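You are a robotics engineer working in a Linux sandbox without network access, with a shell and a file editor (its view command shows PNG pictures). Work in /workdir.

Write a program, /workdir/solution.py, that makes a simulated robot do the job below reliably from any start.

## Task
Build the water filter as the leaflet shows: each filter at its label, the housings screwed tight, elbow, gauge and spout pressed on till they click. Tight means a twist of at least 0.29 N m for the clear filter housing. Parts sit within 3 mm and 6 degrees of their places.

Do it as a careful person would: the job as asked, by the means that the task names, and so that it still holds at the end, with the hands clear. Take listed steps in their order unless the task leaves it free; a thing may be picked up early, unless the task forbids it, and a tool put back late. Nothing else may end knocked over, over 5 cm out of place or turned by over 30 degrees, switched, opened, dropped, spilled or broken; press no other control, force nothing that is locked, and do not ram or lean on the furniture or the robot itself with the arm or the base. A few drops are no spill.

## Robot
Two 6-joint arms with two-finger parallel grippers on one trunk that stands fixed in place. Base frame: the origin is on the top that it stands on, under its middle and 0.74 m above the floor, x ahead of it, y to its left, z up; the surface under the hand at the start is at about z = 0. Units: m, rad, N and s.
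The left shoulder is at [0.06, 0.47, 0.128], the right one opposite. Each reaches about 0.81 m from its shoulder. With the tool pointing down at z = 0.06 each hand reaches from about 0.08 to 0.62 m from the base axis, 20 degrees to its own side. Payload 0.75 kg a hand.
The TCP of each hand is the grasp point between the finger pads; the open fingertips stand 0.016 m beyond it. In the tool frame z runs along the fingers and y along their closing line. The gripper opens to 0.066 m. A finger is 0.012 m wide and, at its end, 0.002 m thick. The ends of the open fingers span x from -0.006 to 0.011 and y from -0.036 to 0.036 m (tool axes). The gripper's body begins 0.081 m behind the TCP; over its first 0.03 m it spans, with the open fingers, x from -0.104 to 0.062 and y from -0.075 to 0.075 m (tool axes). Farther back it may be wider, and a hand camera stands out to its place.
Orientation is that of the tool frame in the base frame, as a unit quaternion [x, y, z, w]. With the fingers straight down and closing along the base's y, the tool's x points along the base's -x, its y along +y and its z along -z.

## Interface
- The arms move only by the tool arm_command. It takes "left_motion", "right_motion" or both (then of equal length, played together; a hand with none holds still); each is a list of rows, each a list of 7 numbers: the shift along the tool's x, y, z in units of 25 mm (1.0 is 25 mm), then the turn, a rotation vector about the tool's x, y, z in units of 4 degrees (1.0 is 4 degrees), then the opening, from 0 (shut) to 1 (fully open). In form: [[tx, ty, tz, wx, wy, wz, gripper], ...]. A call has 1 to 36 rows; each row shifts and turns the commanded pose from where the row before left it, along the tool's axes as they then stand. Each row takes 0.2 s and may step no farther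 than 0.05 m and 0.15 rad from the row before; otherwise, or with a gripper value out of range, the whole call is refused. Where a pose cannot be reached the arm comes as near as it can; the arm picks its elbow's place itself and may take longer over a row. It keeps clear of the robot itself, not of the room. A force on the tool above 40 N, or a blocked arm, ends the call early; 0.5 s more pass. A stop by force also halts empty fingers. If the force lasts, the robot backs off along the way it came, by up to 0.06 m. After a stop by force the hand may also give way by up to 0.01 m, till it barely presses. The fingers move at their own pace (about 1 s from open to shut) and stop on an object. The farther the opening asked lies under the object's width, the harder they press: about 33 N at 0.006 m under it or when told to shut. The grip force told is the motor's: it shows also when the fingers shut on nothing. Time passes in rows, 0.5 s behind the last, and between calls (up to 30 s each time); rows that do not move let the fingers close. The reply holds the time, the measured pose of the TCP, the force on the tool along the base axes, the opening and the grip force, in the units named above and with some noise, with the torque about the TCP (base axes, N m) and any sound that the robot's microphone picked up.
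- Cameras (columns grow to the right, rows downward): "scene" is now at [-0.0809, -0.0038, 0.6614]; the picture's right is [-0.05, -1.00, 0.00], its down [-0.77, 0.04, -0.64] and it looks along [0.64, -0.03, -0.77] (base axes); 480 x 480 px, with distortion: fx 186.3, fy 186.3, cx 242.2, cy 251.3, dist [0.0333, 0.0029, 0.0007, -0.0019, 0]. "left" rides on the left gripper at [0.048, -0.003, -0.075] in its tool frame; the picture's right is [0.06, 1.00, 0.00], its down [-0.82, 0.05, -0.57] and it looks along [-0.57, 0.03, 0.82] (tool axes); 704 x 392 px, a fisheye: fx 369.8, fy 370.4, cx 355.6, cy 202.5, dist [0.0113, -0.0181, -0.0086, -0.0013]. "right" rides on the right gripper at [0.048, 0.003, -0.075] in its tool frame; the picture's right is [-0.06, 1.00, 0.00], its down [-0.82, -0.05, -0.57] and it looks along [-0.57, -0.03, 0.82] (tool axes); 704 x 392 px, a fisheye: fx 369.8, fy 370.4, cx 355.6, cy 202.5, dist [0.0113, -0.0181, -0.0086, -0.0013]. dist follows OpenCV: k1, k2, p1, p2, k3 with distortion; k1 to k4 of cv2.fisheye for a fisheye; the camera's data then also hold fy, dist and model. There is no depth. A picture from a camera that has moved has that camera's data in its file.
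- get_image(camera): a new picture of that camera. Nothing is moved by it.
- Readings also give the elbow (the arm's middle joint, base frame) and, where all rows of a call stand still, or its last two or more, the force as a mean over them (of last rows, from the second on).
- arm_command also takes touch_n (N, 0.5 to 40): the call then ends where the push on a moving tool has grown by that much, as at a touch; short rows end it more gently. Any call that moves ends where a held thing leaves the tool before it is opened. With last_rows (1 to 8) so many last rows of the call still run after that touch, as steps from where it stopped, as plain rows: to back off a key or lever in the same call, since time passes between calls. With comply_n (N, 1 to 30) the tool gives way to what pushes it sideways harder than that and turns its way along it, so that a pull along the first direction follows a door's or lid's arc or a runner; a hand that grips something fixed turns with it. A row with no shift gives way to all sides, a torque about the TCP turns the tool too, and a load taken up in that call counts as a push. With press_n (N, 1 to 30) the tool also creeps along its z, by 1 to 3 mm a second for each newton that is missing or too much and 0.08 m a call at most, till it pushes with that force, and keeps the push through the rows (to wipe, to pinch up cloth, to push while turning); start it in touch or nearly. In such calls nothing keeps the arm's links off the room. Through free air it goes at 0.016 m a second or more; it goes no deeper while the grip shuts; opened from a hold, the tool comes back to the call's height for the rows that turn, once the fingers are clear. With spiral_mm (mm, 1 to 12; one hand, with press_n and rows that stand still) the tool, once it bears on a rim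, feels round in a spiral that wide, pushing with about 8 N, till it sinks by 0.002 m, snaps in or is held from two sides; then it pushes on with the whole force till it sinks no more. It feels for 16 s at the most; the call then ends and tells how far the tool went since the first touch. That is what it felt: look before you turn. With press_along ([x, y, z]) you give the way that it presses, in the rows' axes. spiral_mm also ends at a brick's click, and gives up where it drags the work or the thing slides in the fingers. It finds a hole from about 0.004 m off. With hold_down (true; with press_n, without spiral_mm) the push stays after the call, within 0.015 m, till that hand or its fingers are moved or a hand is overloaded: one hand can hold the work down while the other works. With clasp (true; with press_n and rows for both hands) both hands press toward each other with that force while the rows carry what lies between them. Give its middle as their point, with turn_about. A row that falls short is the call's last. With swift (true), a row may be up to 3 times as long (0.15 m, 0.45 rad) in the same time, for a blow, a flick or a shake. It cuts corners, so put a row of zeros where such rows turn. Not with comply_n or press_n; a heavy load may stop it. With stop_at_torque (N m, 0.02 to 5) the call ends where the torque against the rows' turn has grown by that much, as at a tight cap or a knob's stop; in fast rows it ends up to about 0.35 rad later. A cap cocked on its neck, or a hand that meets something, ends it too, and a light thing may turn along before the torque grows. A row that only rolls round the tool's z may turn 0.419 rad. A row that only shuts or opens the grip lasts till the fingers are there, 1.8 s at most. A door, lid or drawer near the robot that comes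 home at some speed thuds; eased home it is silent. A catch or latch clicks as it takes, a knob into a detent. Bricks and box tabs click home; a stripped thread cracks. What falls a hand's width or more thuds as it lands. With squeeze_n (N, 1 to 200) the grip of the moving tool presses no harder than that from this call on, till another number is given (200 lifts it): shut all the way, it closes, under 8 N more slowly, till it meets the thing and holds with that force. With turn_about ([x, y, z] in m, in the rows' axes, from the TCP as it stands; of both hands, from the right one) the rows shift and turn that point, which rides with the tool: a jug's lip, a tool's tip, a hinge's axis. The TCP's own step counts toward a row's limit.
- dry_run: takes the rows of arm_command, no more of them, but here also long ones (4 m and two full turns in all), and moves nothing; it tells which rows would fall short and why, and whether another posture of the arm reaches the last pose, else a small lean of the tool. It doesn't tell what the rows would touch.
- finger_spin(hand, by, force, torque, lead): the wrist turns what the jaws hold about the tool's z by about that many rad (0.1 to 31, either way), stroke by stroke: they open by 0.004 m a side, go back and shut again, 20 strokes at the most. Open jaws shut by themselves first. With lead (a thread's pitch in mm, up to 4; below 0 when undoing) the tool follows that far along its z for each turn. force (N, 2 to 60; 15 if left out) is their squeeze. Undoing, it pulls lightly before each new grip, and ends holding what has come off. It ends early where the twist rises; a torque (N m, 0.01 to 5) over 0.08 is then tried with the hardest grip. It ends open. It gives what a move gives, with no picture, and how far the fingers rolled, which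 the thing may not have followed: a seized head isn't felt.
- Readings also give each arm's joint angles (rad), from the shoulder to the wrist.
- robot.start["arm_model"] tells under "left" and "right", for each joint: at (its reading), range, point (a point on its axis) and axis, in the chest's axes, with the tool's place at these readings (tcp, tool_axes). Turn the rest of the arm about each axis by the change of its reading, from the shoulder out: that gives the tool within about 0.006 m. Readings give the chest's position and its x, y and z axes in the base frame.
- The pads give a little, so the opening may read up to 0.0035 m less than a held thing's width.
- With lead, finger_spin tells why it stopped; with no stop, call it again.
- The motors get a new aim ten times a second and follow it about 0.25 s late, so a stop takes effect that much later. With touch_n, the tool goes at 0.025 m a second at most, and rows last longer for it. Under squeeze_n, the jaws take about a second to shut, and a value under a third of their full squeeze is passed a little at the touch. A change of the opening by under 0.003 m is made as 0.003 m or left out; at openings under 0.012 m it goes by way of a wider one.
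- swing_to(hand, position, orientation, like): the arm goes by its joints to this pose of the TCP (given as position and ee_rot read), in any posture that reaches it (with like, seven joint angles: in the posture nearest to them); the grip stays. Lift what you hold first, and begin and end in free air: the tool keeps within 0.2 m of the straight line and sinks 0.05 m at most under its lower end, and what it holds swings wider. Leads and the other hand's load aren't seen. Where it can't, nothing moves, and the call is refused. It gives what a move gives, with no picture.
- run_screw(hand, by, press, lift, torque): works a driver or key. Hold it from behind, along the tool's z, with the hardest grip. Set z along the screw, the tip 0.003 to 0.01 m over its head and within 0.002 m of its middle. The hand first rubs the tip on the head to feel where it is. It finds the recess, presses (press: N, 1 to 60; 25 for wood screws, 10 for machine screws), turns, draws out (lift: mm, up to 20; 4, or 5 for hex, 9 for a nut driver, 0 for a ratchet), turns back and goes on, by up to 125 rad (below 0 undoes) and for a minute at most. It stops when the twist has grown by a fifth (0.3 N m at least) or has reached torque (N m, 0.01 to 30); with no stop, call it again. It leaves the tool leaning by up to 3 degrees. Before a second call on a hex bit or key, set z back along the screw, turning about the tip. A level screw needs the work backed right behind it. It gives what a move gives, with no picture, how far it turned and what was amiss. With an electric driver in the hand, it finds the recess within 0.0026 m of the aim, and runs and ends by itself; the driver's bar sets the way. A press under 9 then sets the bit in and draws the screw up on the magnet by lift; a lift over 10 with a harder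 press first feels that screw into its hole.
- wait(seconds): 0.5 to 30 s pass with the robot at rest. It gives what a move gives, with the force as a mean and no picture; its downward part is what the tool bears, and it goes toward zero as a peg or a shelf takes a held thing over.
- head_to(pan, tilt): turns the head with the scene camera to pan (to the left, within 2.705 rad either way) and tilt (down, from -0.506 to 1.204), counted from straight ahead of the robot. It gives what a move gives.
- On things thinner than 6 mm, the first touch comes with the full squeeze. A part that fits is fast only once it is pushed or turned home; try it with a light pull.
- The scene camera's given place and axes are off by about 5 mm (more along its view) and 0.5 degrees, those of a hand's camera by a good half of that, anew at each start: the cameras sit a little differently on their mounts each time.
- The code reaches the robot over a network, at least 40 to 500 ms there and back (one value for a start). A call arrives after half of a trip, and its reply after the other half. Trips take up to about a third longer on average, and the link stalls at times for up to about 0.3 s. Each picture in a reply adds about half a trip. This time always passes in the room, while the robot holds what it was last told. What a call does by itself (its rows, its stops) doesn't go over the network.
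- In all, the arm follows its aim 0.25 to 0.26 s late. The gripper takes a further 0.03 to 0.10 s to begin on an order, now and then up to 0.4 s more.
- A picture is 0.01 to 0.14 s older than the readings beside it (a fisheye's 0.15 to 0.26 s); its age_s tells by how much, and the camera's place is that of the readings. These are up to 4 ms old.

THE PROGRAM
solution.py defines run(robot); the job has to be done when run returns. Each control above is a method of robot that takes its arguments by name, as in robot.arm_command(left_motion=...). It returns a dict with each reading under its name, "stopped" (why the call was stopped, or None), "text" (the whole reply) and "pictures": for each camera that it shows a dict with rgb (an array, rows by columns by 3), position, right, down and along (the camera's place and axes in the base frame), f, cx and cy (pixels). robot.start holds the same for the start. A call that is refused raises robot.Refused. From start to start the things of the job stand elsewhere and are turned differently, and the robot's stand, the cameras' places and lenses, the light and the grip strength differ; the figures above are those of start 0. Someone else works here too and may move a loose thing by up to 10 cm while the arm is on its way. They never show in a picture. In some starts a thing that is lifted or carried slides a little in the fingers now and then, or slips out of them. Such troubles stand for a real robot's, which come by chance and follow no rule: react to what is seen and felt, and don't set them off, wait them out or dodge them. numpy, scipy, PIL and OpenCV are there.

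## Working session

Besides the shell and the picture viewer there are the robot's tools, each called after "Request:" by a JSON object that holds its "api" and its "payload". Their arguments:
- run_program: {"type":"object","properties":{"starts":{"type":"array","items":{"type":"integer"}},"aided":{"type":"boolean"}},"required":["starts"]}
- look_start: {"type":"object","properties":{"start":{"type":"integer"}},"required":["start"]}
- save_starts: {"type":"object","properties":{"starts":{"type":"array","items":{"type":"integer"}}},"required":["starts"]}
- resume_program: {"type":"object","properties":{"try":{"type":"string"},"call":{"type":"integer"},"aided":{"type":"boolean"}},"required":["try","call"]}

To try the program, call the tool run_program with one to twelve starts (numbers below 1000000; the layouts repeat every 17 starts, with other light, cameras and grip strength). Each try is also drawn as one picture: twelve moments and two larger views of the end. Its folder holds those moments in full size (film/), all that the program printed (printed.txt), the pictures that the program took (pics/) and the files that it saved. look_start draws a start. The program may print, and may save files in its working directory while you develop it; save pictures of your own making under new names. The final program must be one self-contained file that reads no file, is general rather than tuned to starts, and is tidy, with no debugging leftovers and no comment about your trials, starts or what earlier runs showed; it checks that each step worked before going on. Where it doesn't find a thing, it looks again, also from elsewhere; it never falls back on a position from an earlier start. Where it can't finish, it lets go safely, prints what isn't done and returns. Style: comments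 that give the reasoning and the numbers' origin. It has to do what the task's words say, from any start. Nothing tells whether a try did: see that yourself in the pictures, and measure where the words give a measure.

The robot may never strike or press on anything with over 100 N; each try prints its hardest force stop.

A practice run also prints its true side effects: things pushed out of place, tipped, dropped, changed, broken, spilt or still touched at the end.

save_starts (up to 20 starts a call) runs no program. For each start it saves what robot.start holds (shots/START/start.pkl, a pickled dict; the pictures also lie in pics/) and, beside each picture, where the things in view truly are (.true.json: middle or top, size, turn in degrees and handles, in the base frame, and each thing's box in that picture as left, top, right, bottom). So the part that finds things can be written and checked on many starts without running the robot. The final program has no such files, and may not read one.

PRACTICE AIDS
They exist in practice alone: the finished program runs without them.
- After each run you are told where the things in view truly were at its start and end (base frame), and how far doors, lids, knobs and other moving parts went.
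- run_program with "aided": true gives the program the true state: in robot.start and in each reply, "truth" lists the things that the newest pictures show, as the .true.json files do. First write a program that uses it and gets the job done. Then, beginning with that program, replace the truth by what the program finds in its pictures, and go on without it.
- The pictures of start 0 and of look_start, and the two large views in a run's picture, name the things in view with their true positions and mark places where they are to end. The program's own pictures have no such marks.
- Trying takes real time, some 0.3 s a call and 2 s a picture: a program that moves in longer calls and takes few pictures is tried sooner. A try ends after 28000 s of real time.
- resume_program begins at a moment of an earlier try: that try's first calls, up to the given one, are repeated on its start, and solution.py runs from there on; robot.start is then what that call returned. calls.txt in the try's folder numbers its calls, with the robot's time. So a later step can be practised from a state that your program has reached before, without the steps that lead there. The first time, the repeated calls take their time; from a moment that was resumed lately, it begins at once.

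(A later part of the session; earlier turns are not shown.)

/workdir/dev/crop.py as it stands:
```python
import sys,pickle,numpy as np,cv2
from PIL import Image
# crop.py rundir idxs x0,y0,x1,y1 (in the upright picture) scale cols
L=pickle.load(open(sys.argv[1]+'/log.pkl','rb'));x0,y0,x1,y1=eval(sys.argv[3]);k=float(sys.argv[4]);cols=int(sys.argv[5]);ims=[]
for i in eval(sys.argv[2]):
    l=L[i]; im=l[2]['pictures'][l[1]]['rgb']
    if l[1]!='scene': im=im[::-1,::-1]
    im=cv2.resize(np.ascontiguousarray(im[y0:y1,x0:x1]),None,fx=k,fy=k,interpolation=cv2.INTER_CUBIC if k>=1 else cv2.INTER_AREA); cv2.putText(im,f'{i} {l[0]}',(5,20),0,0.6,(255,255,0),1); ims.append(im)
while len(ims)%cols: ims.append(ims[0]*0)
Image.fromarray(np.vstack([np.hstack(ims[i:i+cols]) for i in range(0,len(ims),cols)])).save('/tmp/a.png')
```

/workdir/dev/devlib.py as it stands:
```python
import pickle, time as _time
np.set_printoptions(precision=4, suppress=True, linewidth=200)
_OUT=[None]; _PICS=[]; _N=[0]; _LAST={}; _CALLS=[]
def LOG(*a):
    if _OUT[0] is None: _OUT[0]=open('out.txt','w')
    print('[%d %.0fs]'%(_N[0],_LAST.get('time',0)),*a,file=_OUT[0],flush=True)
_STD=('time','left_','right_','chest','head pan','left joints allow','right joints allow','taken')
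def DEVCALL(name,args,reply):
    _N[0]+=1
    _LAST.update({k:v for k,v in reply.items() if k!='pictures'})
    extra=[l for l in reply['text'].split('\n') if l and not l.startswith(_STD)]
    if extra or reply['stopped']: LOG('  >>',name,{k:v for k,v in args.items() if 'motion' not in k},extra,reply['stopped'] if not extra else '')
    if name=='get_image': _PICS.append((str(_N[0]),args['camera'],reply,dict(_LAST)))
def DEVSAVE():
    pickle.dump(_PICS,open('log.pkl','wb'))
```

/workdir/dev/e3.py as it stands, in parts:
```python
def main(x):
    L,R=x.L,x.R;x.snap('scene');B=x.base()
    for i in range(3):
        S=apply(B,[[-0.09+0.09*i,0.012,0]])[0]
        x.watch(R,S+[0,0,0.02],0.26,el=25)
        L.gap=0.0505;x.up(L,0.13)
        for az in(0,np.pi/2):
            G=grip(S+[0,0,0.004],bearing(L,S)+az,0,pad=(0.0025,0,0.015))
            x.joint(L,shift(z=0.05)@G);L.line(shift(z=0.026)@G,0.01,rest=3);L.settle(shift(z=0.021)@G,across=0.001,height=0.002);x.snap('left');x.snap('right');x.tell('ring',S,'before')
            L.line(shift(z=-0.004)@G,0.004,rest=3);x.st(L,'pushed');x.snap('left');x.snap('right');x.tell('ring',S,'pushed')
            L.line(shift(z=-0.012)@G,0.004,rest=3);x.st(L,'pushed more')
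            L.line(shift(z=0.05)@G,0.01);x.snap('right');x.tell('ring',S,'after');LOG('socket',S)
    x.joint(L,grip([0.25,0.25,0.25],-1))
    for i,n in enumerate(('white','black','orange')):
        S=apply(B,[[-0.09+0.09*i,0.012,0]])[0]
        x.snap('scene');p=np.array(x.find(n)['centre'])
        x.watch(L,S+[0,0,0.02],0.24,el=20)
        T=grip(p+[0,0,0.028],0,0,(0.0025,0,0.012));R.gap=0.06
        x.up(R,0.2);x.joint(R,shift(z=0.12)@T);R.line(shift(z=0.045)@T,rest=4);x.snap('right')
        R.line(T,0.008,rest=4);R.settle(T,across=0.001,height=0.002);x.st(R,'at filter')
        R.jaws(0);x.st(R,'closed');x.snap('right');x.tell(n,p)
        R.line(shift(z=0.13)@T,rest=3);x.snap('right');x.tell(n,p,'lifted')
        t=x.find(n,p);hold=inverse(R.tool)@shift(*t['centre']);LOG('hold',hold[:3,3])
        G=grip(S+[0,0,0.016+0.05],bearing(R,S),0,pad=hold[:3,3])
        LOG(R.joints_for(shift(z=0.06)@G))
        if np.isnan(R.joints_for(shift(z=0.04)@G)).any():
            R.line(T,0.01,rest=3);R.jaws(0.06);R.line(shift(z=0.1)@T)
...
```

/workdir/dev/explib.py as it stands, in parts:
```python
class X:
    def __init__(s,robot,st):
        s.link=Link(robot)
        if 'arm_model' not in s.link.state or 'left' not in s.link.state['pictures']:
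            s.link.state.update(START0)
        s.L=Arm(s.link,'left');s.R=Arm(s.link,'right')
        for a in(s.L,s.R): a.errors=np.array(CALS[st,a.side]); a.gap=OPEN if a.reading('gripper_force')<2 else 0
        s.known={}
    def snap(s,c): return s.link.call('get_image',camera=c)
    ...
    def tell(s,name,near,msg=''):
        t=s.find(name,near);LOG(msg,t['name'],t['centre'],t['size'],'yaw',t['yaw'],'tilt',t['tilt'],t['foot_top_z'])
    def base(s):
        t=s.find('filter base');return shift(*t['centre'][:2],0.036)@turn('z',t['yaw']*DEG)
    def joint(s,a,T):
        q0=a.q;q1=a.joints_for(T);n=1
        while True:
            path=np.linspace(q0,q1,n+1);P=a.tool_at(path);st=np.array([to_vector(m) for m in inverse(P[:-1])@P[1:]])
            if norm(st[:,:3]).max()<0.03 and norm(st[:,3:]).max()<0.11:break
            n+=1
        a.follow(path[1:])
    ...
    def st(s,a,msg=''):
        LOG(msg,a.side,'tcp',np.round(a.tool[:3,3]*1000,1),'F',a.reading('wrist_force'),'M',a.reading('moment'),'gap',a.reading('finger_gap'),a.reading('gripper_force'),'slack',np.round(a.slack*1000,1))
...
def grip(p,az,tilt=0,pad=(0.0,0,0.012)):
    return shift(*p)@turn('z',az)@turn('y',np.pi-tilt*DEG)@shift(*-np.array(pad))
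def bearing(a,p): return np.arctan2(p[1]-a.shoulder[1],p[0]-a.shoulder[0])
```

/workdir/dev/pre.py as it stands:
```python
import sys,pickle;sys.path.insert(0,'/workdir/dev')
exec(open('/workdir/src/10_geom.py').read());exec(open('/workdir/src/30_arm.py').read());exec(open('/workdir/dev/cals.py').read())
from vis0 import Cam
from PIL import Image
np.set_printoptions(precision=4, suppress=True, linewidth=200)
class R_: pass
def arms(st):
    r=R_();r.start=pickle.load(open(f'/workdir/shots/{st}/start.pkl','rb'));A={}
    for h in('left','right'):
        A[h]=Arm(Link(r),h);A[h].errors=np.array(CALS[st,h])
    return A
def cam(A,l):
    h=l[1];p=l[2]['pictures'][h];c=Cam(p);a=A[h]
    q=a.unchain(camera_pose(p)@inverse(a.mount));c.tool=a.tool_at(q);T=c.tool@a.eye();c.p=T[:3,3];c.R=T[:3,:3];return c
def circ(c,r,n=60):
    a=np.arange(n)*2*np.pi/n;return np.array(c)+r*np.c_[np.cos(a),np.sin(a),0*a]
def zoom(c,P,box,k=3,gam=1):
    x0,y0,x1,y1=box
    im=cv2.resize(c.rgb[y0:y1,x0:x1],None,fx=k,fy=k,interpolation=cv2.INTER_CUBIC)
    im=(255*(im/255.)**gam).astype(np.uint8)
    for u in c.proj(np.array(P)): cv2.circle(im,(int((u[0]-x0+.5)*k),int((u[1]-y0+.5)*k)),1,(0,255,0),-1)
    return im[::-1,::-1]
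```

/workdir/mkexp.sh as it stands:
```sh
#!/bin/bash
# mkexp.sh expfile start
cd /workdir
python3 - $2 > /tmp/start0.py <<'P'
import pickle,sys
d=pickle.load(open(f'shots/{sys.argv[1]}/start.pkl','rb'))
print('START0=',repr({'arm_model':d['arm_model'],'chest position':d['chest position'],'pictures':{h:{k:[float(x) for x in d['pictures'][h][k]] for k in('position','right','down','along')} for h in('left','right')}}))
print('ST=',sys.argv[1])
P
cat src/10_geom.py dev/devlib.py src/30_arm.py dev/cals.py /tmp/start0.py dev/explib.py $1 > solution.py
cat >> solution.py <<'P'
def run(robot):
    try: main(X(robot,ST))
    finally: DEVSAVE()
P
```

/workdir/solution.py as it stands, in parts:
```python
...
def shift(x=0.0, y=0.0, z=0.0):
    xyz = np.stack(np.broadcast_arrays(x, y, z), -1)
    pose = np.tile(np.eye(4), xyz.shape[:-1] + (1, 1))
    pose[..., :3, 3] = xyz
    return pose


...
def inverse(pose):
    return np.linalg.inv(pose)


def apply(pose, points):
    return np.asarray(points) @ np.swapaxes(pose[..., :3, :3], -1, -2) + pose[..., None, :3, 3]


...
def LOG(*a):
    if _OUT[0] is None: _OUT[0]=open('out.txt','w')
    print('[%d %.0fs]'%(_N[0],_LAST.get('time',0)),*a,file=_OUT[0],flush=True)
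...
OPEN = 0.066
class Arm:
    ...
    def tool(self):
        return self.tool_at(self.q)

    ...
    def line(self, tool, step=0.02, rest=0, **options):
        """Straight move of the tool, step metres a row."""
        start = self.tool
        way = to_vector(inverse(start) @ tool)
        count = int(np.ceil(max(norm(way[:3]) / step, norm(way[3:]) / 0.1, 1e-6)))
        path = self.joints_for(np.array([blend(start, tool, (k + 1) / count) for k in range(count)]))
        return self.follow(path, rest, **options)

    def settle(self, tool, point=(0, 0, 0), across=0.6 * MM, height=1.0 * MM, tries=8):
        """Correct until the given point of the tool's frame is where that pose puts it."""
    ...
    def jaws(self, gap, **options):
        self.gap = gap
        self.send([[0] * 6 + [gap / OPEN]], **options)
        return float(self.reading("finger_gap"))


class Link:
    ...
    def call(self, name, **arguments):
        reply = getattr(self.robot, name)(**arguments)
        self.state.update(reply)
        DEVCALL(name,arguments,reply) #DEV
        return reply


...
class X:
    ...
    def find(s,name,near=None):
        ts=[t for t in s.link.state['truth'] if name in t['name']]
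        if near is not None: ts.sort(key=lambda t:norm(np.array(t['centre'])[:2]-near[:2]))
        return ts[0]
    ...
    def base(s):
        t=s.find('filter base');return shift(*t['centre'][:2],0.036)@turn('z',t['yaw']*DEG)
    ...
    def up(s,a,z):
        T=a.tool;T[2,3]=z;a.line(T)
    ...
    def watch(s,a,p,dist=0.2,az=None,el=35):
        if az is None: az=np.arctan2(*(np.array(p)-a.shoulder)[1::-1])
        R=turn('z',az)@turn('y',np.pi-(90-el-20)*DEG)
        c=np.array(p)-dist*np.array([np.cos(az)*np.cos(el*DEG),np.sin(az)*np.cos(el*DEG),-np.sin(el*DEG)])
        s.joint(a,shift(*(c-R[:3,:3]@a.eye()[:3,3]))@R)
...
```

Request:
{"api": "resume_program", "payload": {"try": "009_start11", "call": 66, "aided": true}}

```text
start 11: the program crashed; ended at 148 s after 52 calls; force stops 0; side effects: none; picture: runs/010_start11/film.png
truly, at the start (base frame, m): filter base middle [0.272, 0.016, 0.034], turned -61.0 degrees; sealing ring middle [0.288, 0.307, 0.014], turned -90.0 degrees; white sediment filter middle [0.367, -0.265, 0.054], turned -90.0 degrees; sealing ring middle [0.378, 0.307, 0.014], turned -90.0 degrees; black carbon filter middle [0.457, -0.266, 0.054], turned -90.0 degrees; sealing ring middle [0.468, 0.307, 0.014], turned -90.0 degrees; orange resin filter middle [0.277, -0.265, 0.054], turned -90.0 degrees; clear filter housing middle [0.288, 0.403, 0.065], turned -90.0 degrees; clear filter housing middle [0.378, 0.403, 0.065], turned -90.0 degrees; clear filter housing middle [0.468, 0.403, 0.065], turned -90.0 degrees; inlet elbow middle [0.272, -0.357, 0.022], turned -90.0 degrees; pressure gauge middle [0.337, -0.358, 0.022], turned -90.0 degrees; swan neck spout middle [0.464, -0.364, 0.098], turned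 90.0 degrees; grey tray middle [0.367, -0.313, 0.01], turned -90.0 degrees; grey tray middle [0.378, 0.355, 0.007], turned -90.0 degrees; water filter leaflet middle [0.623, 0.015, 0.133], turned -90.0 degrees
truly, at the end (base frame, m): filter base middle [0.272, 0.017, 0.034], turned -61.0 degrees; sealing ring middle [0.239, 0.102, 0.036], turned -60.0 degrees; white sediment filter middle [0.367, -0.265, 0.054], turned -90.0 degrees; sealing ring middle [0.282, 0.023, 0.036], turned -151.0 degrees; black carbon filter middle [0.457, -0.266, 0.054], turned -90.0 degrees; sealing ring middle [0.326, -0.056, 0.045], turned -67.0 degrees; orange resin filter middle [0.277, -0.265, 0.054], turned -90.0 degrees; clear filter housing middle [0.287, 0.404, 0.065], turned -90.0 degrees; clear filter housing middle [0.377, 0.404, 0.065], turned -90.0 degrees; clear filter housing middle [0.474, 0.405, 0.065], turned -91.0 degrees; inlet elbow middle [0.272, -0.357, 0.022], turned -90.0 degrees; swan neck spout middle [0.464, -0.364, 0.098], turned 90.0 degrees; grey tray middle [0.367, -0.313, 0.01], turned -90.0 degrees; water filter leaflet middle [0.623, 0.015, 0.133], turned -90.0 degrees; grey tray middle [0.377, 0.356, 0.007], turned -90.0 degrees
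  r = _umath_linalg.det(a, signature=signature)
Traceback (most recent call last):
  File "solution.py", line 349, in run
    try: main(X(robot,ST))
         ~~~~^^^^^^^^^^^^^
  File "solution.py", line 319, in main
    x.joint(L,shift(z=0.05)@G);L.line(shift(z=0.026)@G,0.01,rest=3);L.settle(shift(z=0.021)@G,across=0.001,height=0.002);x.snap('left');x.snap('right');x.tell('ring',S,'before')
    ~~~~~~~^^^^^^^^^^^^^^^^^^^
  File "solution.py", line 295, in joint
    path=np.linspace(q0,q1,n+1);P=a.tool_at(path);st=np.array([to_vector(m) for m in inverse(P[:-1])@P[1:]])
                                                               ~~~~~~~~~^^^
  File "solution.py", line 47, in to_vector
    return np.r_[pose[:3, 3], Rotation.from_matrix(pose[:3, :3]).as_rotvec()]
                              ~~~~~~~~~~~~~~~~~~~~^^^^^^^^^^^^^^
  File "scipy/spatial/transform/_rotation.pyx", line 1159, in scipy.spatial.transform._rotation.Rotation.from_matrix
numpy.linalg.LinAlgError: SVD did not converge
```

```bash
cd /workdir; grep -v settle runs/010_start11/out.txt; tail -3 runs/010_start11/calls.txt; python3 dev/crop.py runs/010_start11 "[1,2,3,4,5,8,9,10]" 0,0,704,392 0.7 2
```

```text
[9 95s] before sealing ring [0.239, 0.101, 0.045] [0.057, 0.057, 0.004] yaw -60.0 tilt 12 [0.034, 0.055]
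[10 98s] pushed left tcp [239.6  98.7  54.5] F [-1.2  2.5 16.4] M [ 0.21  0.29 -0.06] gap 0.0505 0.0 slack [-2.  10.   2.5  0.7 -3.5 -3.5]
[12 98s] pushed sealing ring [0.239, 0.101, 0.036] [0.057, 0.057, 0.004] yaw -60.0 tilt 0 [0.034, 0.038]
[13 100s] pushed more left tcp [239.7  98.7  54.3] F [-6.  14.3 33.8] M [ 0.51  0.5  -0.16] gap 0.0505 0.0 slack [-2.  10.   2.5  0.7 -3.5 -3.5]
[15 102s] after sealing ring [0.239, 0.101, 0.036] [0.057, 0.057, 0.004] yaw -60.0 tilt 0 [0.034, 0.038]
[15 102s] socket [0.2389 0.1005 0.036 ]
[20 108s] before sealing ring [0.239, 0.101, 0.036] [0.057, 0.057, 0.004] yaw -60.0 tilt 0 [0.034, 0.038]
[21 111s] pushed left tcp [241.2 100.3  54.5] F [-1.   1.8 16.7] M [ 0.62  0.32 -0.05] gap 0.0513 2.3 slack [ 2.  10.   2.5 -0.7 -3.5 -3.5]
[23 111s] pushed sealing ring [0.239, 0.101, 0.036] [0.057, 0.057, 0.004] yaw -60.0 tilt 0 [0.034, 0.038]
[24 113s] pushed more left tcp [241.5 100.   54.5] F [-3.6  6.7 34.8] M [ 1.14  0.67 -0.16] gap 0.052 5.0 slack [ 1.  10.   2.5  0.7 -3.5 -3.5]
[26 115s] after sealing ring [0.239, 0.102, 0.036] [0.057, 0.057, 0.004] yaw -60.0 tilt 0 [0.034, 0.038]
[26 115s] socket [0.2389 0.1005 0.036 ]
[33 124s] before sealing ring [0.282, 0.023, 0.046] [0.057, 0.057, 0.004] yaw -155.0 tilt 16 [0.033, 0.058]
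[34 127s] pushed left tcp [283.9  18.5  54.3] F [-0.1  0.1 10.3] M [ 0.1   0.32 -0.06] gap 0.0505 0.1 slack [ 2.   7.2  2.5 -0.7 -3.5  2.8]
[36 127s] pushed sealing ring [0.282, 0.022, 0.036] [0.057, 0.057, 0.004] yaw -152.0 tilt 0 [0.034, 0.038]
[37 130s] pushed more left tcp [283.8  18.4  54.3] F [-2.7  6.5 22.8] M [ 0.25  0.61 -0.17] gap 0.0505 0.1 slack [ 2.  10.   2.5 -0.7 -3.5  2.3]
[39 132s] after sealing ring [0.282, 0.023, 0.036] [0.057, 0.057, 0.004] yaw -151.0 tilt 0 [0.034, 0.038]
[39 132s] socket [0.2825 0.0218 0.036 ]
[44 138s] before sealing ring [0.282, 0.023, 0.036] [0.057, 0.057, 0.004] yaw -151.0 tilt 0 [0.034, 0.038]
[45 141s] pushed left tcp [284.5  23.2  54.6] F [-0.2 -0.5 13.1] M [ 0.53  0.3  -0.02] gap 0.0512 1.6 slack [-2.  10.   1.7  0.7 -3.5 -3.5]
[47 141s] pushed sealing ring [0.282, 0.023, 0.036] [0.057, 0.057, 0.004] yaw -151.0 tilt 0 [0.034, 0.038]
[48 144s] pushed more left tcp [284.8  22.6  54.6] F [-5.3  9.  24.2] M [ 0.56  0.45 -0.06] gap 0.052 4.4 slack [-2.  10.   2.5  0.7 -3.5 -3.5]
[50 145s] after sealing ring [0.282, 0.023, 0.036] [0.057, 0.057, 0.004] yaw -151.0 tilt 0 [0.034, 0.038]
[50 145s] socket [0.2825 0.0218 0.036 ]
116 145.5 s get_image
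117 146.8 s arm_command
118 148.0 s arm_command
```

View /tmp/a.png

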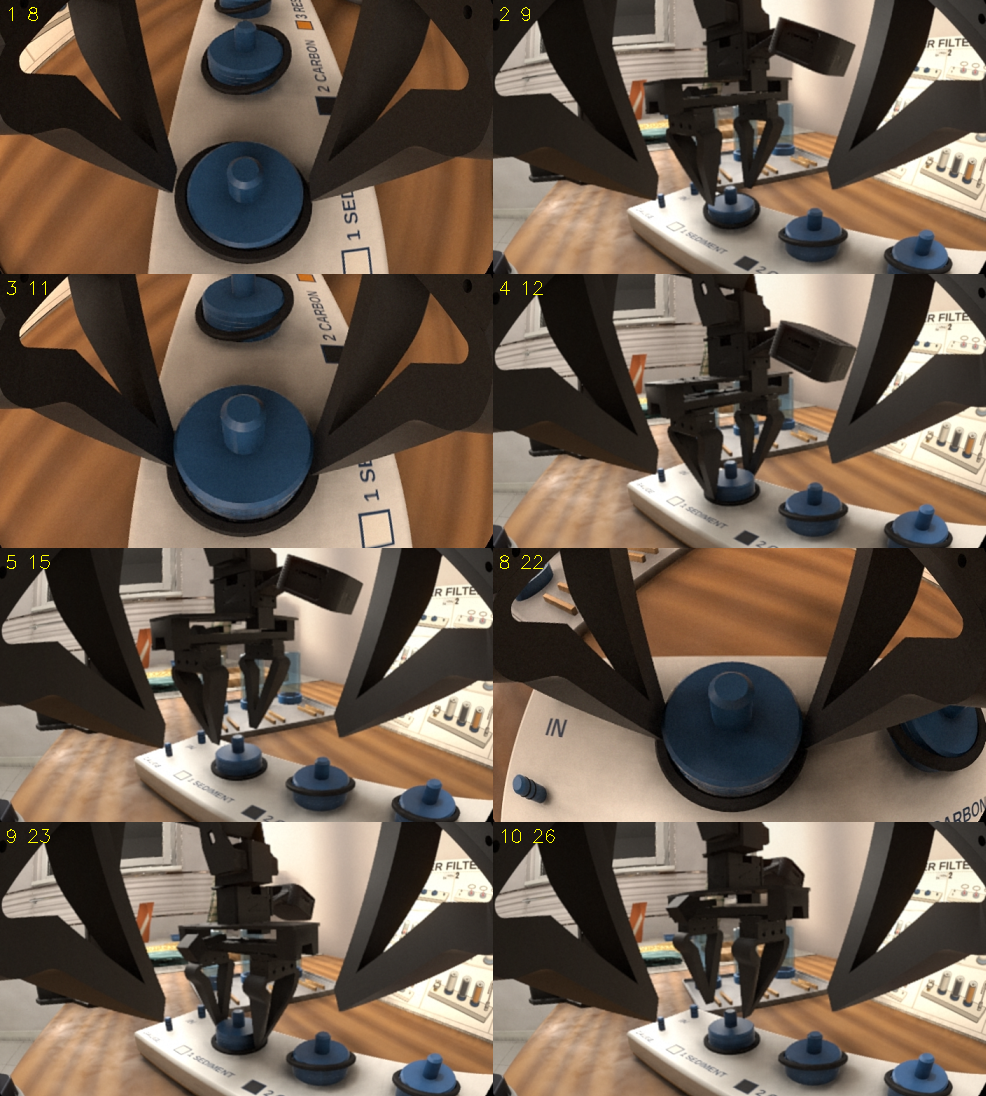

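```bash
cd /workdir; sed -i "s/a.errors=np.array(CALS\[st,a.side\]);/a.errors=np.array(CALS[st,a.side]); a.errors[8]-=0.002;/; s/\[:2\],0.036)/[:2],0.034)/" dev/explib.py; sed -i "s/A\[h\].errors=np.array(CALS\[st,h\])/A[h].errors=np.array(CALS[st,h]);A[h].errors[8]-=0.002/" dev/pre.py
python3 - <<'E'
s=open('dev/e3.py').read()
a=s.index("    for i in range(3):");b=s.index("    for i,n in")
s=s[:a]+'''    x.joint(L,grip([0.25,0.25,0.25],-1))
    S=apply(B,[[0.09,0.012,0]])[0];R.gap=0.0505
    G=grip(S+[0,0,0.004],bearing(R,S),0,pad=(0.0025,0,0.0145))
    x.joint(R,shift(z=0.05)@G);R.line(shift(z=0.026)@G,0.01,rest=3);R.settle(shift(z=0.021)@G,across=0.001,height=0.002)
    R.line(shift(z=-0.002)@G,0.004,rest=3);x.st(R,'pushed');x.snap('right');x.tell('ring',S,'pushed')
    R.line(shift(z=0.05)@G,0.01)
'''+s[b:]
open('dev/e3.py','w').write(s)
E
./mkexp.sh dev/e3.py 11 && python3 -m py_compile solution.py && echo ok
```

```text
ok
```

Request:
{"api": "resume_program", "payload": {"try": "010_start11", "call": 118, "aided": true}}

```text
start 11: the program ran to its end; ended at 310 s after 125 calls; force stops 0; side effects: none; picture: runs/011_start11/film.png
truly, at the start (base frame, m): filter base middle [0.272, 0.016, 0.034], turned -61.0 degrees; sealing ring middle [0.288, 0.307, 0.014], turned -90.0 degrees; white sediment filter middle [0.367, -0.265, 0.054], turned -90.0 degrees; sealing ring middle [0.378, 0.307, 0.014], turned -90.0 degrees; black carbon filter middle [0.457, -0.266, 0.054], turned -90.0 degrees; sealing ring middle [0.468, 0.307, 0.014], turned -90.0 degrees; orange resin filter middle [0.277, -0.265, 0.054], turned -90.0 degrees; clear filter housing middle [0.288, 0.403, 0.065], turned -90.0 degrees; clear filter housing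 middle [0.378, 0.403, 0.065], turned -90.0 degrees; clear filter housing middle [0.468, 0.403, 0.065], turned -90.0 degrees; inlet elbow middle [0.272, -0.357, 0.022], turned -90.0 degrees; pressure gauge middle [0.337, -0.358, 0.022], turned -90.0 degrees; swan neck spout middle [0.464, -0.364, 0.098], turned 90.0 degrees; grey tray middle [0.367, -0.313, 0.01], turned -90.0 degrees; grey tray middle [0.378, 0.355, 0.007], turned -90.0 degrees; water filter leaflet middle [0.623, 0.015, 0.133], turned -90.0 degrees
truly, at the end (base frame, m): filter base middle [0.272, 0.017, 0.034], turned -61.0 degrees; sealing ring middle [0.239, 0.102, 0.036], turned -60.0 degrees; white sediment filter middle [0.239, 0.102, 0.102], turned -17.0 degrees; sealing ring middle [0.282, 0.023, 0.036], turned -151.0 degrees; black carbon filter middle [0.282, 0.023, 0.102], turned -24.0 degrees; sealing ring middle [0.326, -0.056, 0.044], turned -69.0 degrees; orange resin filter middle [0.489, -0.036, 0.019], turned -8.0 degrees; clear filter housing middle [0.287, 0.404, 0.065], turned -90.0 degrees; clear filter housing middle [0.377, 0.404, 0.065], turned -90.0 degrees; clear filter housing middle [0.474, 0.405, 0.065], turned -91.0 degrees; inlet elbow middle [0.272, -0.357, 0.022], turned -90.0 degrees; pressure gauge middle [0.337, -0.358, 0.022], turned -90.0 degrees; swan neck spout middle [0.464, -0.364, 0.098], turned 90.0 degrees; grey tray middle [0.367, -0.313, 0.01], turned -90.0 degrees; grey tray middle [0.377, 0.356, 0.007], turned -90.0 degrees; water filter leaflet middle [0.623, 0.015, 0.133], turned -90.0 degrees
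```

```bash
cd /workdir; cat runs/011_start11/out.txt | cut -c1-150 | awk '/settle/{last=$0;next}{if(last)print last;last="";print}'; python3 dev/crop.py runs/011_start11 "[0,2,3,5,6,9,25,26,29,30]" 0,0,704,392 0.7 2
```

```text
[5 157s]     settle 1 [-0.4 -0.3 -0.1]
[6 159s] pushed right tcp [327.1 -51.4  61.9] F [-3.2 -5.4 17.7] M [-0.35  0.26  0.03] gap 0.0503 0.5 slack [-2.  10.   2.5  0.7 -3.5  3.5]
[7 159s] pushed sealing ring [0.326, -0.056, 0.044] [0.057, 0.057, 0.004] yaw -67.0 tilt 16 [0.031, 0.057]
[15 174s]     settle 0 [ 0.1  0.3 -0.4]
[15 174s] at filter right tcp [ 369.6 -264.7   93.6] F [-0.1 -0.7  2.1] M [-0.11  0.1   0.05] gap 0.06 0.0 slack [ 2.  10.   2.5 -0.7 -3.5  3.5]
[16 175s] closed right tcp [ 369.4 -264.9   92.5] F [-2.4 -1.5  2.4] M [ 0.06  0.04 -0.02] gap 0.0369 32.8 slack [ 2.  10.   2.5 -0.7 -3.5  3.5]
[17 175s]  white sediment filter [0.367, -0.265, 0.054] [0.038, 0.038, 0.1] yaw -90.0 tilt 0 [0.004, 0.104]
[19 178s] lifted white sediment filter [0.367, -0.266, 0.184] [0.038, 0.038, 0.1] yaw -91.0 tilt 0 [0.134, 0.234]
[19 178s] hold [ 0.0014 -0.0005  0.0384]
[19 178s] [1.2349    nan    nan    nan    nan    nan]
[24 190s]     settle 0 [-0.7  0.2 -1. ]
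[25 191s] closed right tcp [ 362.7 -265.2   88.2] F [ 0.1 -0.4  1.2] M [-0.12  0.01  0.01] gap 0.0367 32.9 slack [-2.  10.   2.3 -0.7 -3.5  3.5]
[26 191s]  white sediment filter [0.371, -0.265, 0.054] [0.038, 0.038, 0.1] yaw -90.0 tilt 0 [0.004, 0.104]
[28 194s] lifted white sediment filter [0.369, -0.267, 0.185] [0.038, 0.038, 0.1] yaw -90.0 tilt 1 [0.135, 0.236]
[28 194s] hold [0.0106 0.0003 0.0341]
[35 204s]     settle 5 [ 0.3  0.4 -0.2]
[37 204s] above white sediment filter [0.239, 0.104, 0.121] [0.038, 0.038, 0.1] yaw -18.0 tilt 1 [0.071, 0.172]
[37 204s] expect [0.2393 0.102  0.1198]
[38 207s] 0.012 right tcp [237.5  94.1 149.6] F [1.6 3.4 3.3] M [-0.24  0.04  0.01] gap 0.0367 33.1 slack [-0.9 10.   2.5  0.7 -3.5  0.1]
[39 207s] 0.012 white sediment filter [0.239, 0.104, 0.116] [0.038, 0.038, 0.1] yaw -18.0 tilt 0 [0.066, 0.166]
[40 209s] 0.006 right tcp [237.3  93.5 145. ] F [0.6 0.1 1.6] M [-0.2   0.06  0.04] gap 0.0367 33.2 slack [ 2.  10.  -1.1  0.7  0.5  3.5]
[41 209s] 0.006 white sediment filter [0.239, 0.103, 0.111] [0.038, 0.038, 0.1] yaw -18.0 tilt 1 [0.061, 0.162]
[42 211s] 0.0 right tcp [237.2  94.  136.1] F [ 0.5 -2.1  6.2] M [-0.25  0.1  -0.01] gap 0.0367 33.8 slack [ 1.6 10.   2.5  0.7 -3.5 -3.5]
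[43 211s] 0.0 white sediment filter [0.239, 0.104, 0.103] [0.038, 0.038, 0.1] yaw -18.0 tilt 2 [0.052, 0.153]
[44 213s] -0.006 right tcp [238.   96.1 136.1] F [ 0.4 -2.2 10.9] M [-0.24  0.02  0.01] gap 0.0367 33.2 slack [ 0.9 10.   2.5  0.7  3.5 -3.5]
[45 213s] -0.006 white sediment filter [0.24, 0.105, 0.103] [0.038, 0.038, 0.1] yaw -18.0 tilt 4 [0.052, 0.154]
[46 216s] -0.015 right tcp [238.3  97.2 136.1] F [-1.8 -5.8 18.4] M [-0.05 -0.06  0.03] gap 0.0367 32.9 slack [ 2.  10.   2.5 -0.7  1.5  3.5]
[47 216s] -0.015 white sediment filter [0.24, 0.106, 0.103] [0.038, 0.038, 0.1] yaw -17.0 tilt 5 [0.052, 0.155]
[50 218s] released white sediment filter [0.239, 0.102, 0.102] [0.038, 0.038, 0.1] yaw -17.0 tilt 0 [0.052, 0.152]
[50 218s] socket [0.2389 0.1015 0.034 ]
[60 234s]     settle 2 [0.6 0.1 1.3]
[60 234s] at filter right tcp [ 460.1 -265.9   95.3] F [-2.6 -0.8 -1.7] M [ 0.08 -0.12 -0.05] gap 0.0598 0.0 slack [ -2.  -10.    2.5   0.7  -3.5   3.
[61 235s] closed right tcp [ 460.3 -265.9   95.6] F [-0.9 -0.1 -1.2] M [ 0.12 -0.13 -0.04] gap 0.0372 32.6 slack [ -2.  -10.    2.5   0.7  -3.5   3.5]
[62 235s]  black carbon filter [0.457, -0.266, 0.054] [0.038, 0.038, 0.1] yaw -90.0 tilt 0 [0.004, 0.104]
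[64 238s] lifted black carbon filter [0.457, -0.268, 0.174] [0.038, 0.038, 0.1] yaw -91.0 tilt 1 [0.124, 0.224]
[64 238s] hold [ 0.0035 -0.0001  0.0413]
[64 238s] [1.1121    nan    nan    nan    nan    nan]
[74 250s]     settle 8 [-0.1  0.4 -0. ]
[76 250s] above black carbon filter [0.283, 0.026, 0.121] [0.038, 0.038, 0.1] yaw -25.0 tilt 1 [0.07, 0.171]
[76 250s] expect [0.2826 0.0232 0.12  ]
[77 253s] 0.012 right tcp [283.9  26.2 145.3] F [5.6 9.2 0.5] M [-0.15  0.12 -0.01] gap 0.0372 33.4 slack [ -2.  -10.    2.5   0.7  -3.5  -1.8]
[78 253s] 0.012 black carbon filter [0.282, 0.025, 0.105] [0.038, 0.038, 0.1] yaw -25.0 tilt 2 [0.054, 0.155]
[79 254s] 0.006 right tcp [284.2  24.4 145.1] F [ 5.6 11.3  1.3] M [-0.2   0.05  0.01] gap 0.0372 33.0 slack [ -2.  -10.    2.5   0.7  -3.5   3.5]
[80 254s] 0.006 black carbon filter [0.283, 0.024, 0.104] [0.038, 0.038, 0.1] yaw -25.0 tilt 1 [0.054, 0.155]
[81 256s] 0.0 right tcp [284.2  24.8 146.8] F [-1.8 -5.9 -3.2] M [-0.19  0.04  0.01] gap 0.0372 33.2 slack [ 0.3  3.5  2.5 -0.7 -3.5 -0.9]
[82 256s] 0.0 black carbon filter [0.282, 0.024, 0.106] [0.038, 0.038, 0.1] yaw -25.0 tilt 1 [0.056, 0.156]
[83 259s] -0.006 right tcp [284.7  26.4 143.4] F [2.8 2.5 8.9] M [-0.37  0.15  0.01] gap 0.0372 32.7 slack [ 2.   4.7  2.5 -0.7 -3.5 -3.5]
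[84 259s] -0.006 black carbon filter [0.283, 0.025, 0.103] [0.038, 0.038, 0.1] yaw -25.0 tilt 2 [0.052, 0.153]
[85 261s] -0.015 right tcp [284.8  26.7 143.3] F [ 0.3 -1.5 20.6] M [-0.4   0.13  0.  ] gap 0.0372 32.7 slack [ 2.  10.   2.5 -0.7 -3.5  0.5]
[86 261s] -0.015 black carbon filter [0.283, 0.025, 0.103] [0.038, 0.038, 0.1] yaw -25.0 tilt 3 [0.052, 0.154]
[89 264s] released black carbon filter [0.282, 0.023, 0.102] [0.038, 0.038, 0.1] yaw -24.0 tilt 0 [0.052, 0.152]
[89 264s] socket [0.2825 0.0228 0.034 ]
[98 278s]     settle 1 [-0.9  0.3  0.4]
[98 278s] at filter right tcp [ 278.6 -264.7   94.4] F [3.4 3.4 0.8] M [-0.06  0.14  0.02] gap 0.0601 0.0 slack [ 0.9 -5.2 -1.5 -0.7  0.1 -3.3]
[99 280s] closed right tcp [ 278.8 -265.1   94.4] F [3.9 2.7 0.5] M [-0.19  0.06  0.  ] gap 0.0374 33.1 slack [ 0.9 -5.2 -1.5 -0.7  0.1 -3.3]
[100 280s]  orange resin filter [0.277, -0.265, 0.054] [0.038, 0.038, 0.1] yaw -90.0 tilt 0 [0.004, 0.104]
[102 282s] lifted orange resin filter [0.276, -0.267, 0.181] [0.038, 0.038, 0.1] yaw -91.0 tilt 0 [0.131, 0.231]
[102 282s] hold [0.0018 0.0005 0.0409]
[102 282s] [0.9623 0.4944 0.9414 0.0811 1.7251 0.002 ]
[109 292s]     settle 5 [-0.2  0.  -0.3]
[111 292s] above orange resin filter [0.326, -0.054, 0.121] [0.038, 0.038, 0.1] yaw -33.0 tilt 0 [0.071, 0.171]
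[111 292s] expect [ 0.3259 -0.0558  0.1197]
[112 294s] 0.012 right tcp [329.1 -52.1 157.8] F [-3.8 -3.8 -0.4] M [ 0.15 -0.08  0.01] gap 0.0374 32.7 slack [-2.   8.8  2.5  0.7 -3.5 -0.8]
[113 294s] 0.012 orange resin filter [0.328, -0.052, 0.118] [0.038, 0.038, 0.1] yaw -34.0 tilt 1 [0.068, 0.168]
[114 296s] 0.006 right tcp [328.6 -53.2 157.6] F [ 2.6  3.6 15.4] M [-0.26  0.11  0.06] gap 0.0374 33.3 slack [-2.  10.   2.5  0.7  2.9 -3.5]
[115 296s] 0.006 orange resin filter [0.328, -0.052, 0.118] [0.038, 0.038, 0.1] yaw -34.0 tilt 1 [0.068, 0.169]
[116 299s] 0.0 right tcp [330.6 -51.1 156.5] F [ 2.7  4.5 24.3] M [-0.14 -0.12  0.01] gap 0.0374 33.3 slack [-0.1 10.   2.5 -0.3  3.5  1. ]
[117 299s] 0.0 orange resin filter [0.329, -0.05, 0.118] [0.038, 0.038, 0.1] yaw -33.0 tilt 1 [0.067, 0.168]
[118 302s] -0.006 right tcp [329.2 -53.3 140.5] F [ 1.5  1.1 24.2] M [ 0.08 -0.22  0.01] gap 0.0374 33.2 slack [ 2.  10.   2.5  0.7  3.5  1.7]
[119 302s] -0.006 orange resin filter [0.329, -0.051, 0.118] [0.038, 0.038, 0.1] yaw -33.0 tilt 1 [0.067, 0.168]
[120 305s] -0.015 right tcp [328.3 -54.  124.8] F [ 1.3  2.2 24.7] M [-0.04 -0.16 -0.02] gap 0.0374 33.2 slack [ 2.  10.  -2.5 -0.7  3.5  1.7]
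[121 305s] -0.015 orange resin filter [0.329, -0.05, 0.117] [0.038, 0.038, 0.1] yaw -33.0 tilt 3 [0.066, 0.168]
[124 308s] released orange resin filter [0.489, -0.036, 0.019] [0.038, 0.038, 0.1] yaw -8.0 tilt 90 [-0.007, 0.046]
[124 308s] socket [ 0.3261 -0.0559  0.034 ]Traceback (most recent call last):
  File "/workdir/dev/crop.py", line 10, in <module>
    Image.fromarray(np.vstack([np.hstack(ims[i:i+cols]) for i in range(0,len(ims),cols)])).save('/tmp/a.png')
                    ~~~~~~~~~^^^^^^^^^^^^^^^^^^^^^^^^^^^^^^^^^^^^^^^^^^^^^^^^^^^^^^^^^^^^
    return _nx.concatenate(arrs, 0, dtype=dtype, casting=casting)
           ~~~~~~~~~~~~~~~^^^^^^^^^^^^^^^^^^^^^^^^^^^^^^^^^^^^^^^
ValueError: all the input array dimensions except for the concatenation axis must match exactly, but along dimension 1, the array at index 0 has size 672 and the array at index 1 has size 986
```

View /tmp/a.png

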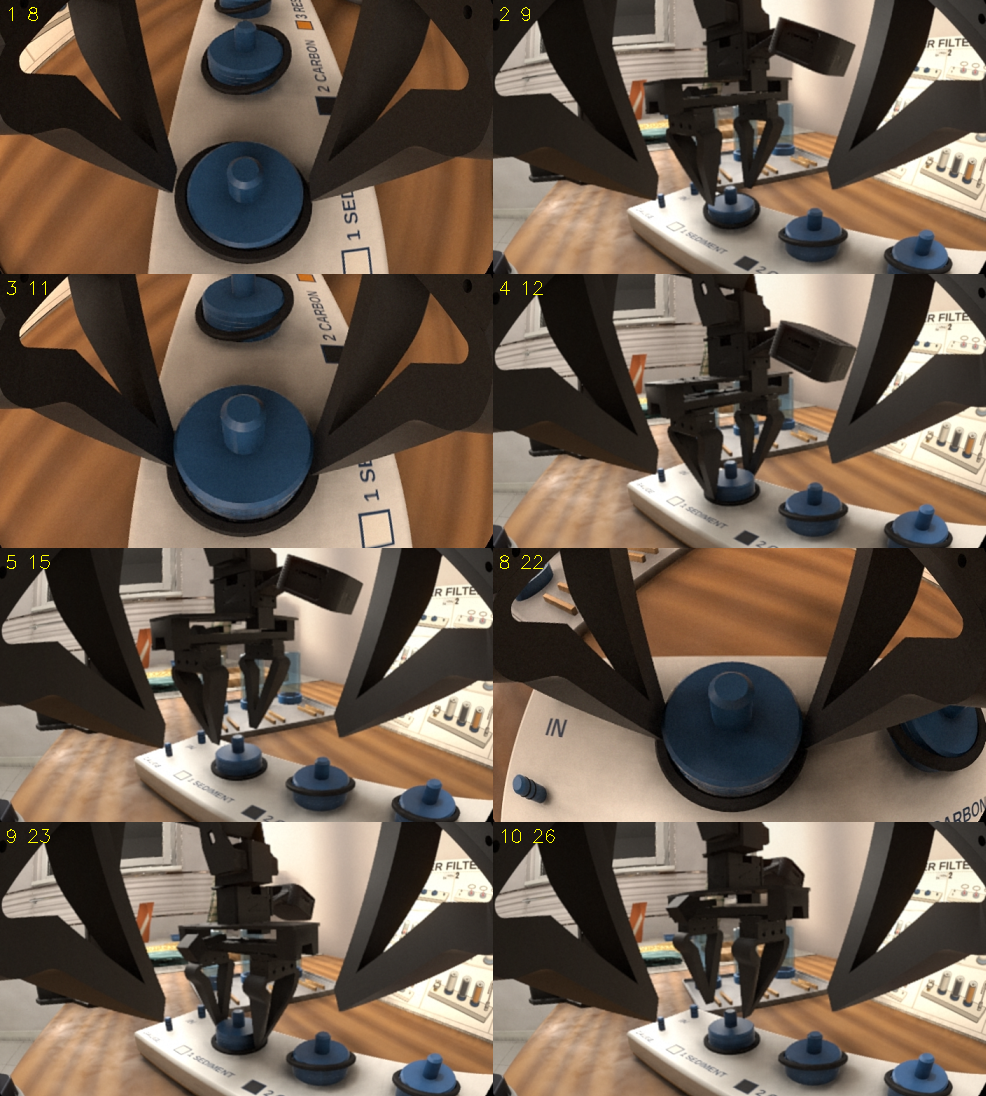

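```bash
cd /workdir; python3 -c "
import pickle
L=pickle.load(open('runs/011_start11/log.pkl','rb'))
for i,l in enumerate(L): print(i,l[0],l[1][0],end=' | ')
"; python3 dev/crop.py runs/011_start11 "[1,3,4,5,6,7,8,9,32,33]" 0,0,704,392 0.7 2
```

```text
0 1 s | 1 7 r | 2 9 s | 3 14 r | 4 17 r | 5 19 r | 6 26 r | 7 28 r | 8 36 l | 9 37 r | 10 39 l | 11 41 l | 12 43 l | 13 45 l | 14 47 l | 15 50 l | 16 52 s | 17 57 r | 18 62 r | 19 64 r | 20 75 l | 21 76 r | 22 78 l | 23 80 l | 24 82 l | 25 84 l | 26 86 l | 27 89 l | 28 91 s | 29 96 r | 30 100 r | 31 102 r | 32 110 l | 33 111 r | 34 113 l | 35 115 l | 36 117 l | 37 119 l | 38 121 l | 39 124 l | 
```

View /tmp/a.png

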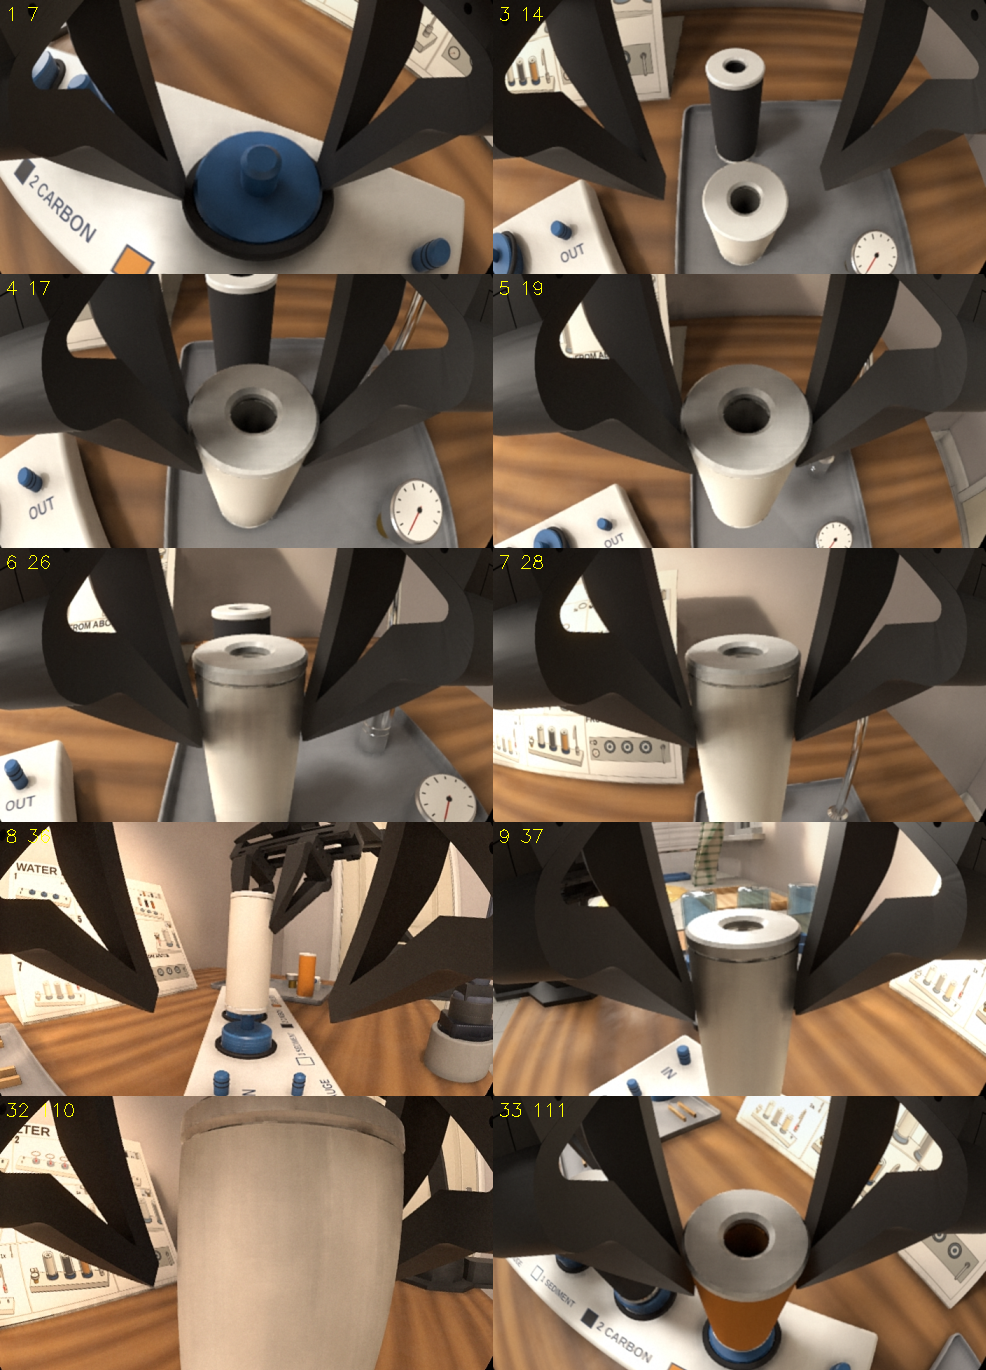

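```bash
cd /workdir; cat > dev/e4.py <<'E'
def main(x):
    L,R=x.L,x.R;x.up(L,0.2);x.joint(L,grip([0.25,0.3,0.26],-0.5));x.snap('scene');B=x.base()
    hs=sorted([t['centre'] for t in x.link.state['truth'] if 'housing' in t['name']]);LOG(hs)
    n='housing'
    for i,tilt in enumerate((0,25)):
        S=apply(B,[[-0.09+0.09*i,0.012,0]])[0]
        p=np.array([[0.287,0.404,0.065],[0.377,0.404,0.065]][i])
        x.watch(R,S+[0,0,0.03],0.24,az=0.75,el=30)
        T=grip(p+[0,0,0.036],0,tilt,(0.0025,0,0.012));L.gap=OPEN
        x.up(L,0.22);x.joint(L,shift(z=0.12)@T);L.line(shift(z=0.045)@T,rest=4);x.snap('left')
        L.line(T,0.008,rest=4);L.settle(T,across=0.001,height=0.002);x.st(L,'at')
        L.jaws(0);x.st(L,'closed');x.snap('left');x.tell(n,p)
        L.line(shift(z=0.17)@T,rest=3);x.snap('left');x.tell(n,p,'lifted')
        t=x.find(n,p);hold=inverse(L.tool)@shift(*t['centre']);LOG('hold',hold[:3,3])
        G=grip(S+[0,0,0.004+0.061],bearing(L,S),tilt,pad=hold[:3,3])
        x.joint(L,shift(z=0.14)@G);L.line(shift(z=0.124)@G,0.01,rest=5);L.settle(shift(z=0.118)@G);x.snap('left');x.snap('right');x.tell(n,S,'above');LOG('expect',(L.tool@hold)[:3,3])
        for z in(0.105,0.05,0.018,0.012,0.006,0.0):
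            L.line(shift(z=z)@G,0.005,rest=3);x.st(L,z);x.snap('right');x.tell(n,S,z)
        x.snap('left')
        L.jaws(OPEN);x.snap('right');x.tell(n,S,'released');LOG('socket',S)
        top=np.array(x.find(n,S)['centre'])+[0,0,0.04]
        G=grip(top,bearing(L,S),0,(0.001,0,0.012));L.line(G,0.005,rest=3);L.settle(G,height=0.002)
        for k in range(8):
            r=x.link.call('finger_spin',hand='left',by=2.0,force=30,lead=3,torque=0.35);x.st(L,'spun');x.snap('right');x.tell(n,S);x.tell('base',S);LOG(L.q)
            if 'twist' in r['text'] or 'tight' in r['text']: break
        L.slack*=0;L.jaws(OPEN);x.up(L,0.22)
E
./mkexp.sh dev/e4.py 11 && python3 -m py_compile solution.py && echo ok
```

```text
ok
```

Request:
{"api": "resume_program", "payload": {"try": "011_start11", "call": 208, "aided": true}}

```text
start 11: the program ran to its end; ended at 679 s after 115 calls; force stops 0; side effects: none; picture: runs/012_start11/film.png
truly, at the start (base frame, m): filter base middle [0.272, 0.016, 0.034], turned -61.0 degrees; sealing ring middle [0.288, 0.307, 0.014], turned -90.0 degrees; white sediment filter middle [0.367, -0.265, 0.054], turned -90.0 degrees; sealing ring middle [0.378, 0.307, 0.014], turned -90.0 degrees; black carbon filter middle [0.457, -0.266, 0.054], turned -90.0 degrees; sealing ring middle [0.468, 0.307, 0.014], turned -90.0 degrees; orange resin filter middle [0.277, -0.265, 0.054], turned -90.0 degrees; clear filter housing middle [0.288, 0.403, 0.065], turned -90.0 degrees; clear filter housing middle [0.378, 0.403, 0.065], turned -90.0 degrees; clear filter housing middle [0.468, 0.403, 0.065], turned -90.0 degrees; inlet elbow middle [0.272, -0.357, 0.022], turned -90.0 degrees; pressure gauge middle [0.337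, -0.358, 0.022], turned -90.0 degrees; swan neck spout middle [0.464, -0.364, 0.098], turned 90.0 degrees; grey tray middle [0.367, -0.313, 0.01], turned -90.0 degrees; grey tray middle [0.378, 0.355, 0.007], turned -90.0 degrees; water filter leaflet middle [0.623, 0.015, 0.133], turned -90.0 degrees
truly, at the end (base frame, m): filter base middle [0.271, 0.018, 0.034], turned -61.0 degrees; sealing ring middle [0.239, 0.103, 0.036], turned -60.0 degrees; white sediment filter middle [0.238, 0.102, 0.102], turned -17.0 degrees; sealing ring middle [0.282, 0.023, 0.036], turned -151.0 degrees; black carbon filter middle [0.282, 0.023, 0.102], turned -24.0 degrees; sealing ring middle [0.325, -0.056, 0.036], turned -70.0 degrees; orange resin filter middle [0.277, -0.265, 0.054], turned -90.0 degrees; clear filter housing middle [0.238, 0.102, 0.101], turned 16.0 degrees; clear filter housing middle [0.282, 0.024, 0.1], turned 20.0 degrees; clear filter housing middle [0.474, 0.405, 0.065], turned -91.0 degrees; pressure gauge middle [0.337, -0.358, 0.022], turned -90.0 degrees; swan neck spout middle [0.464, -0.364, 0.098], turned 90.0 degrees; grey tray middle [0.367, -0.313, 0.01], turned -90.0 degrees; water filter leaflet middle [0.623, 0.015, 0.133], turned -90.0 degrees; grey tray middle [0.377, 0.356, 0.007], turned -90.0 degrees
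```

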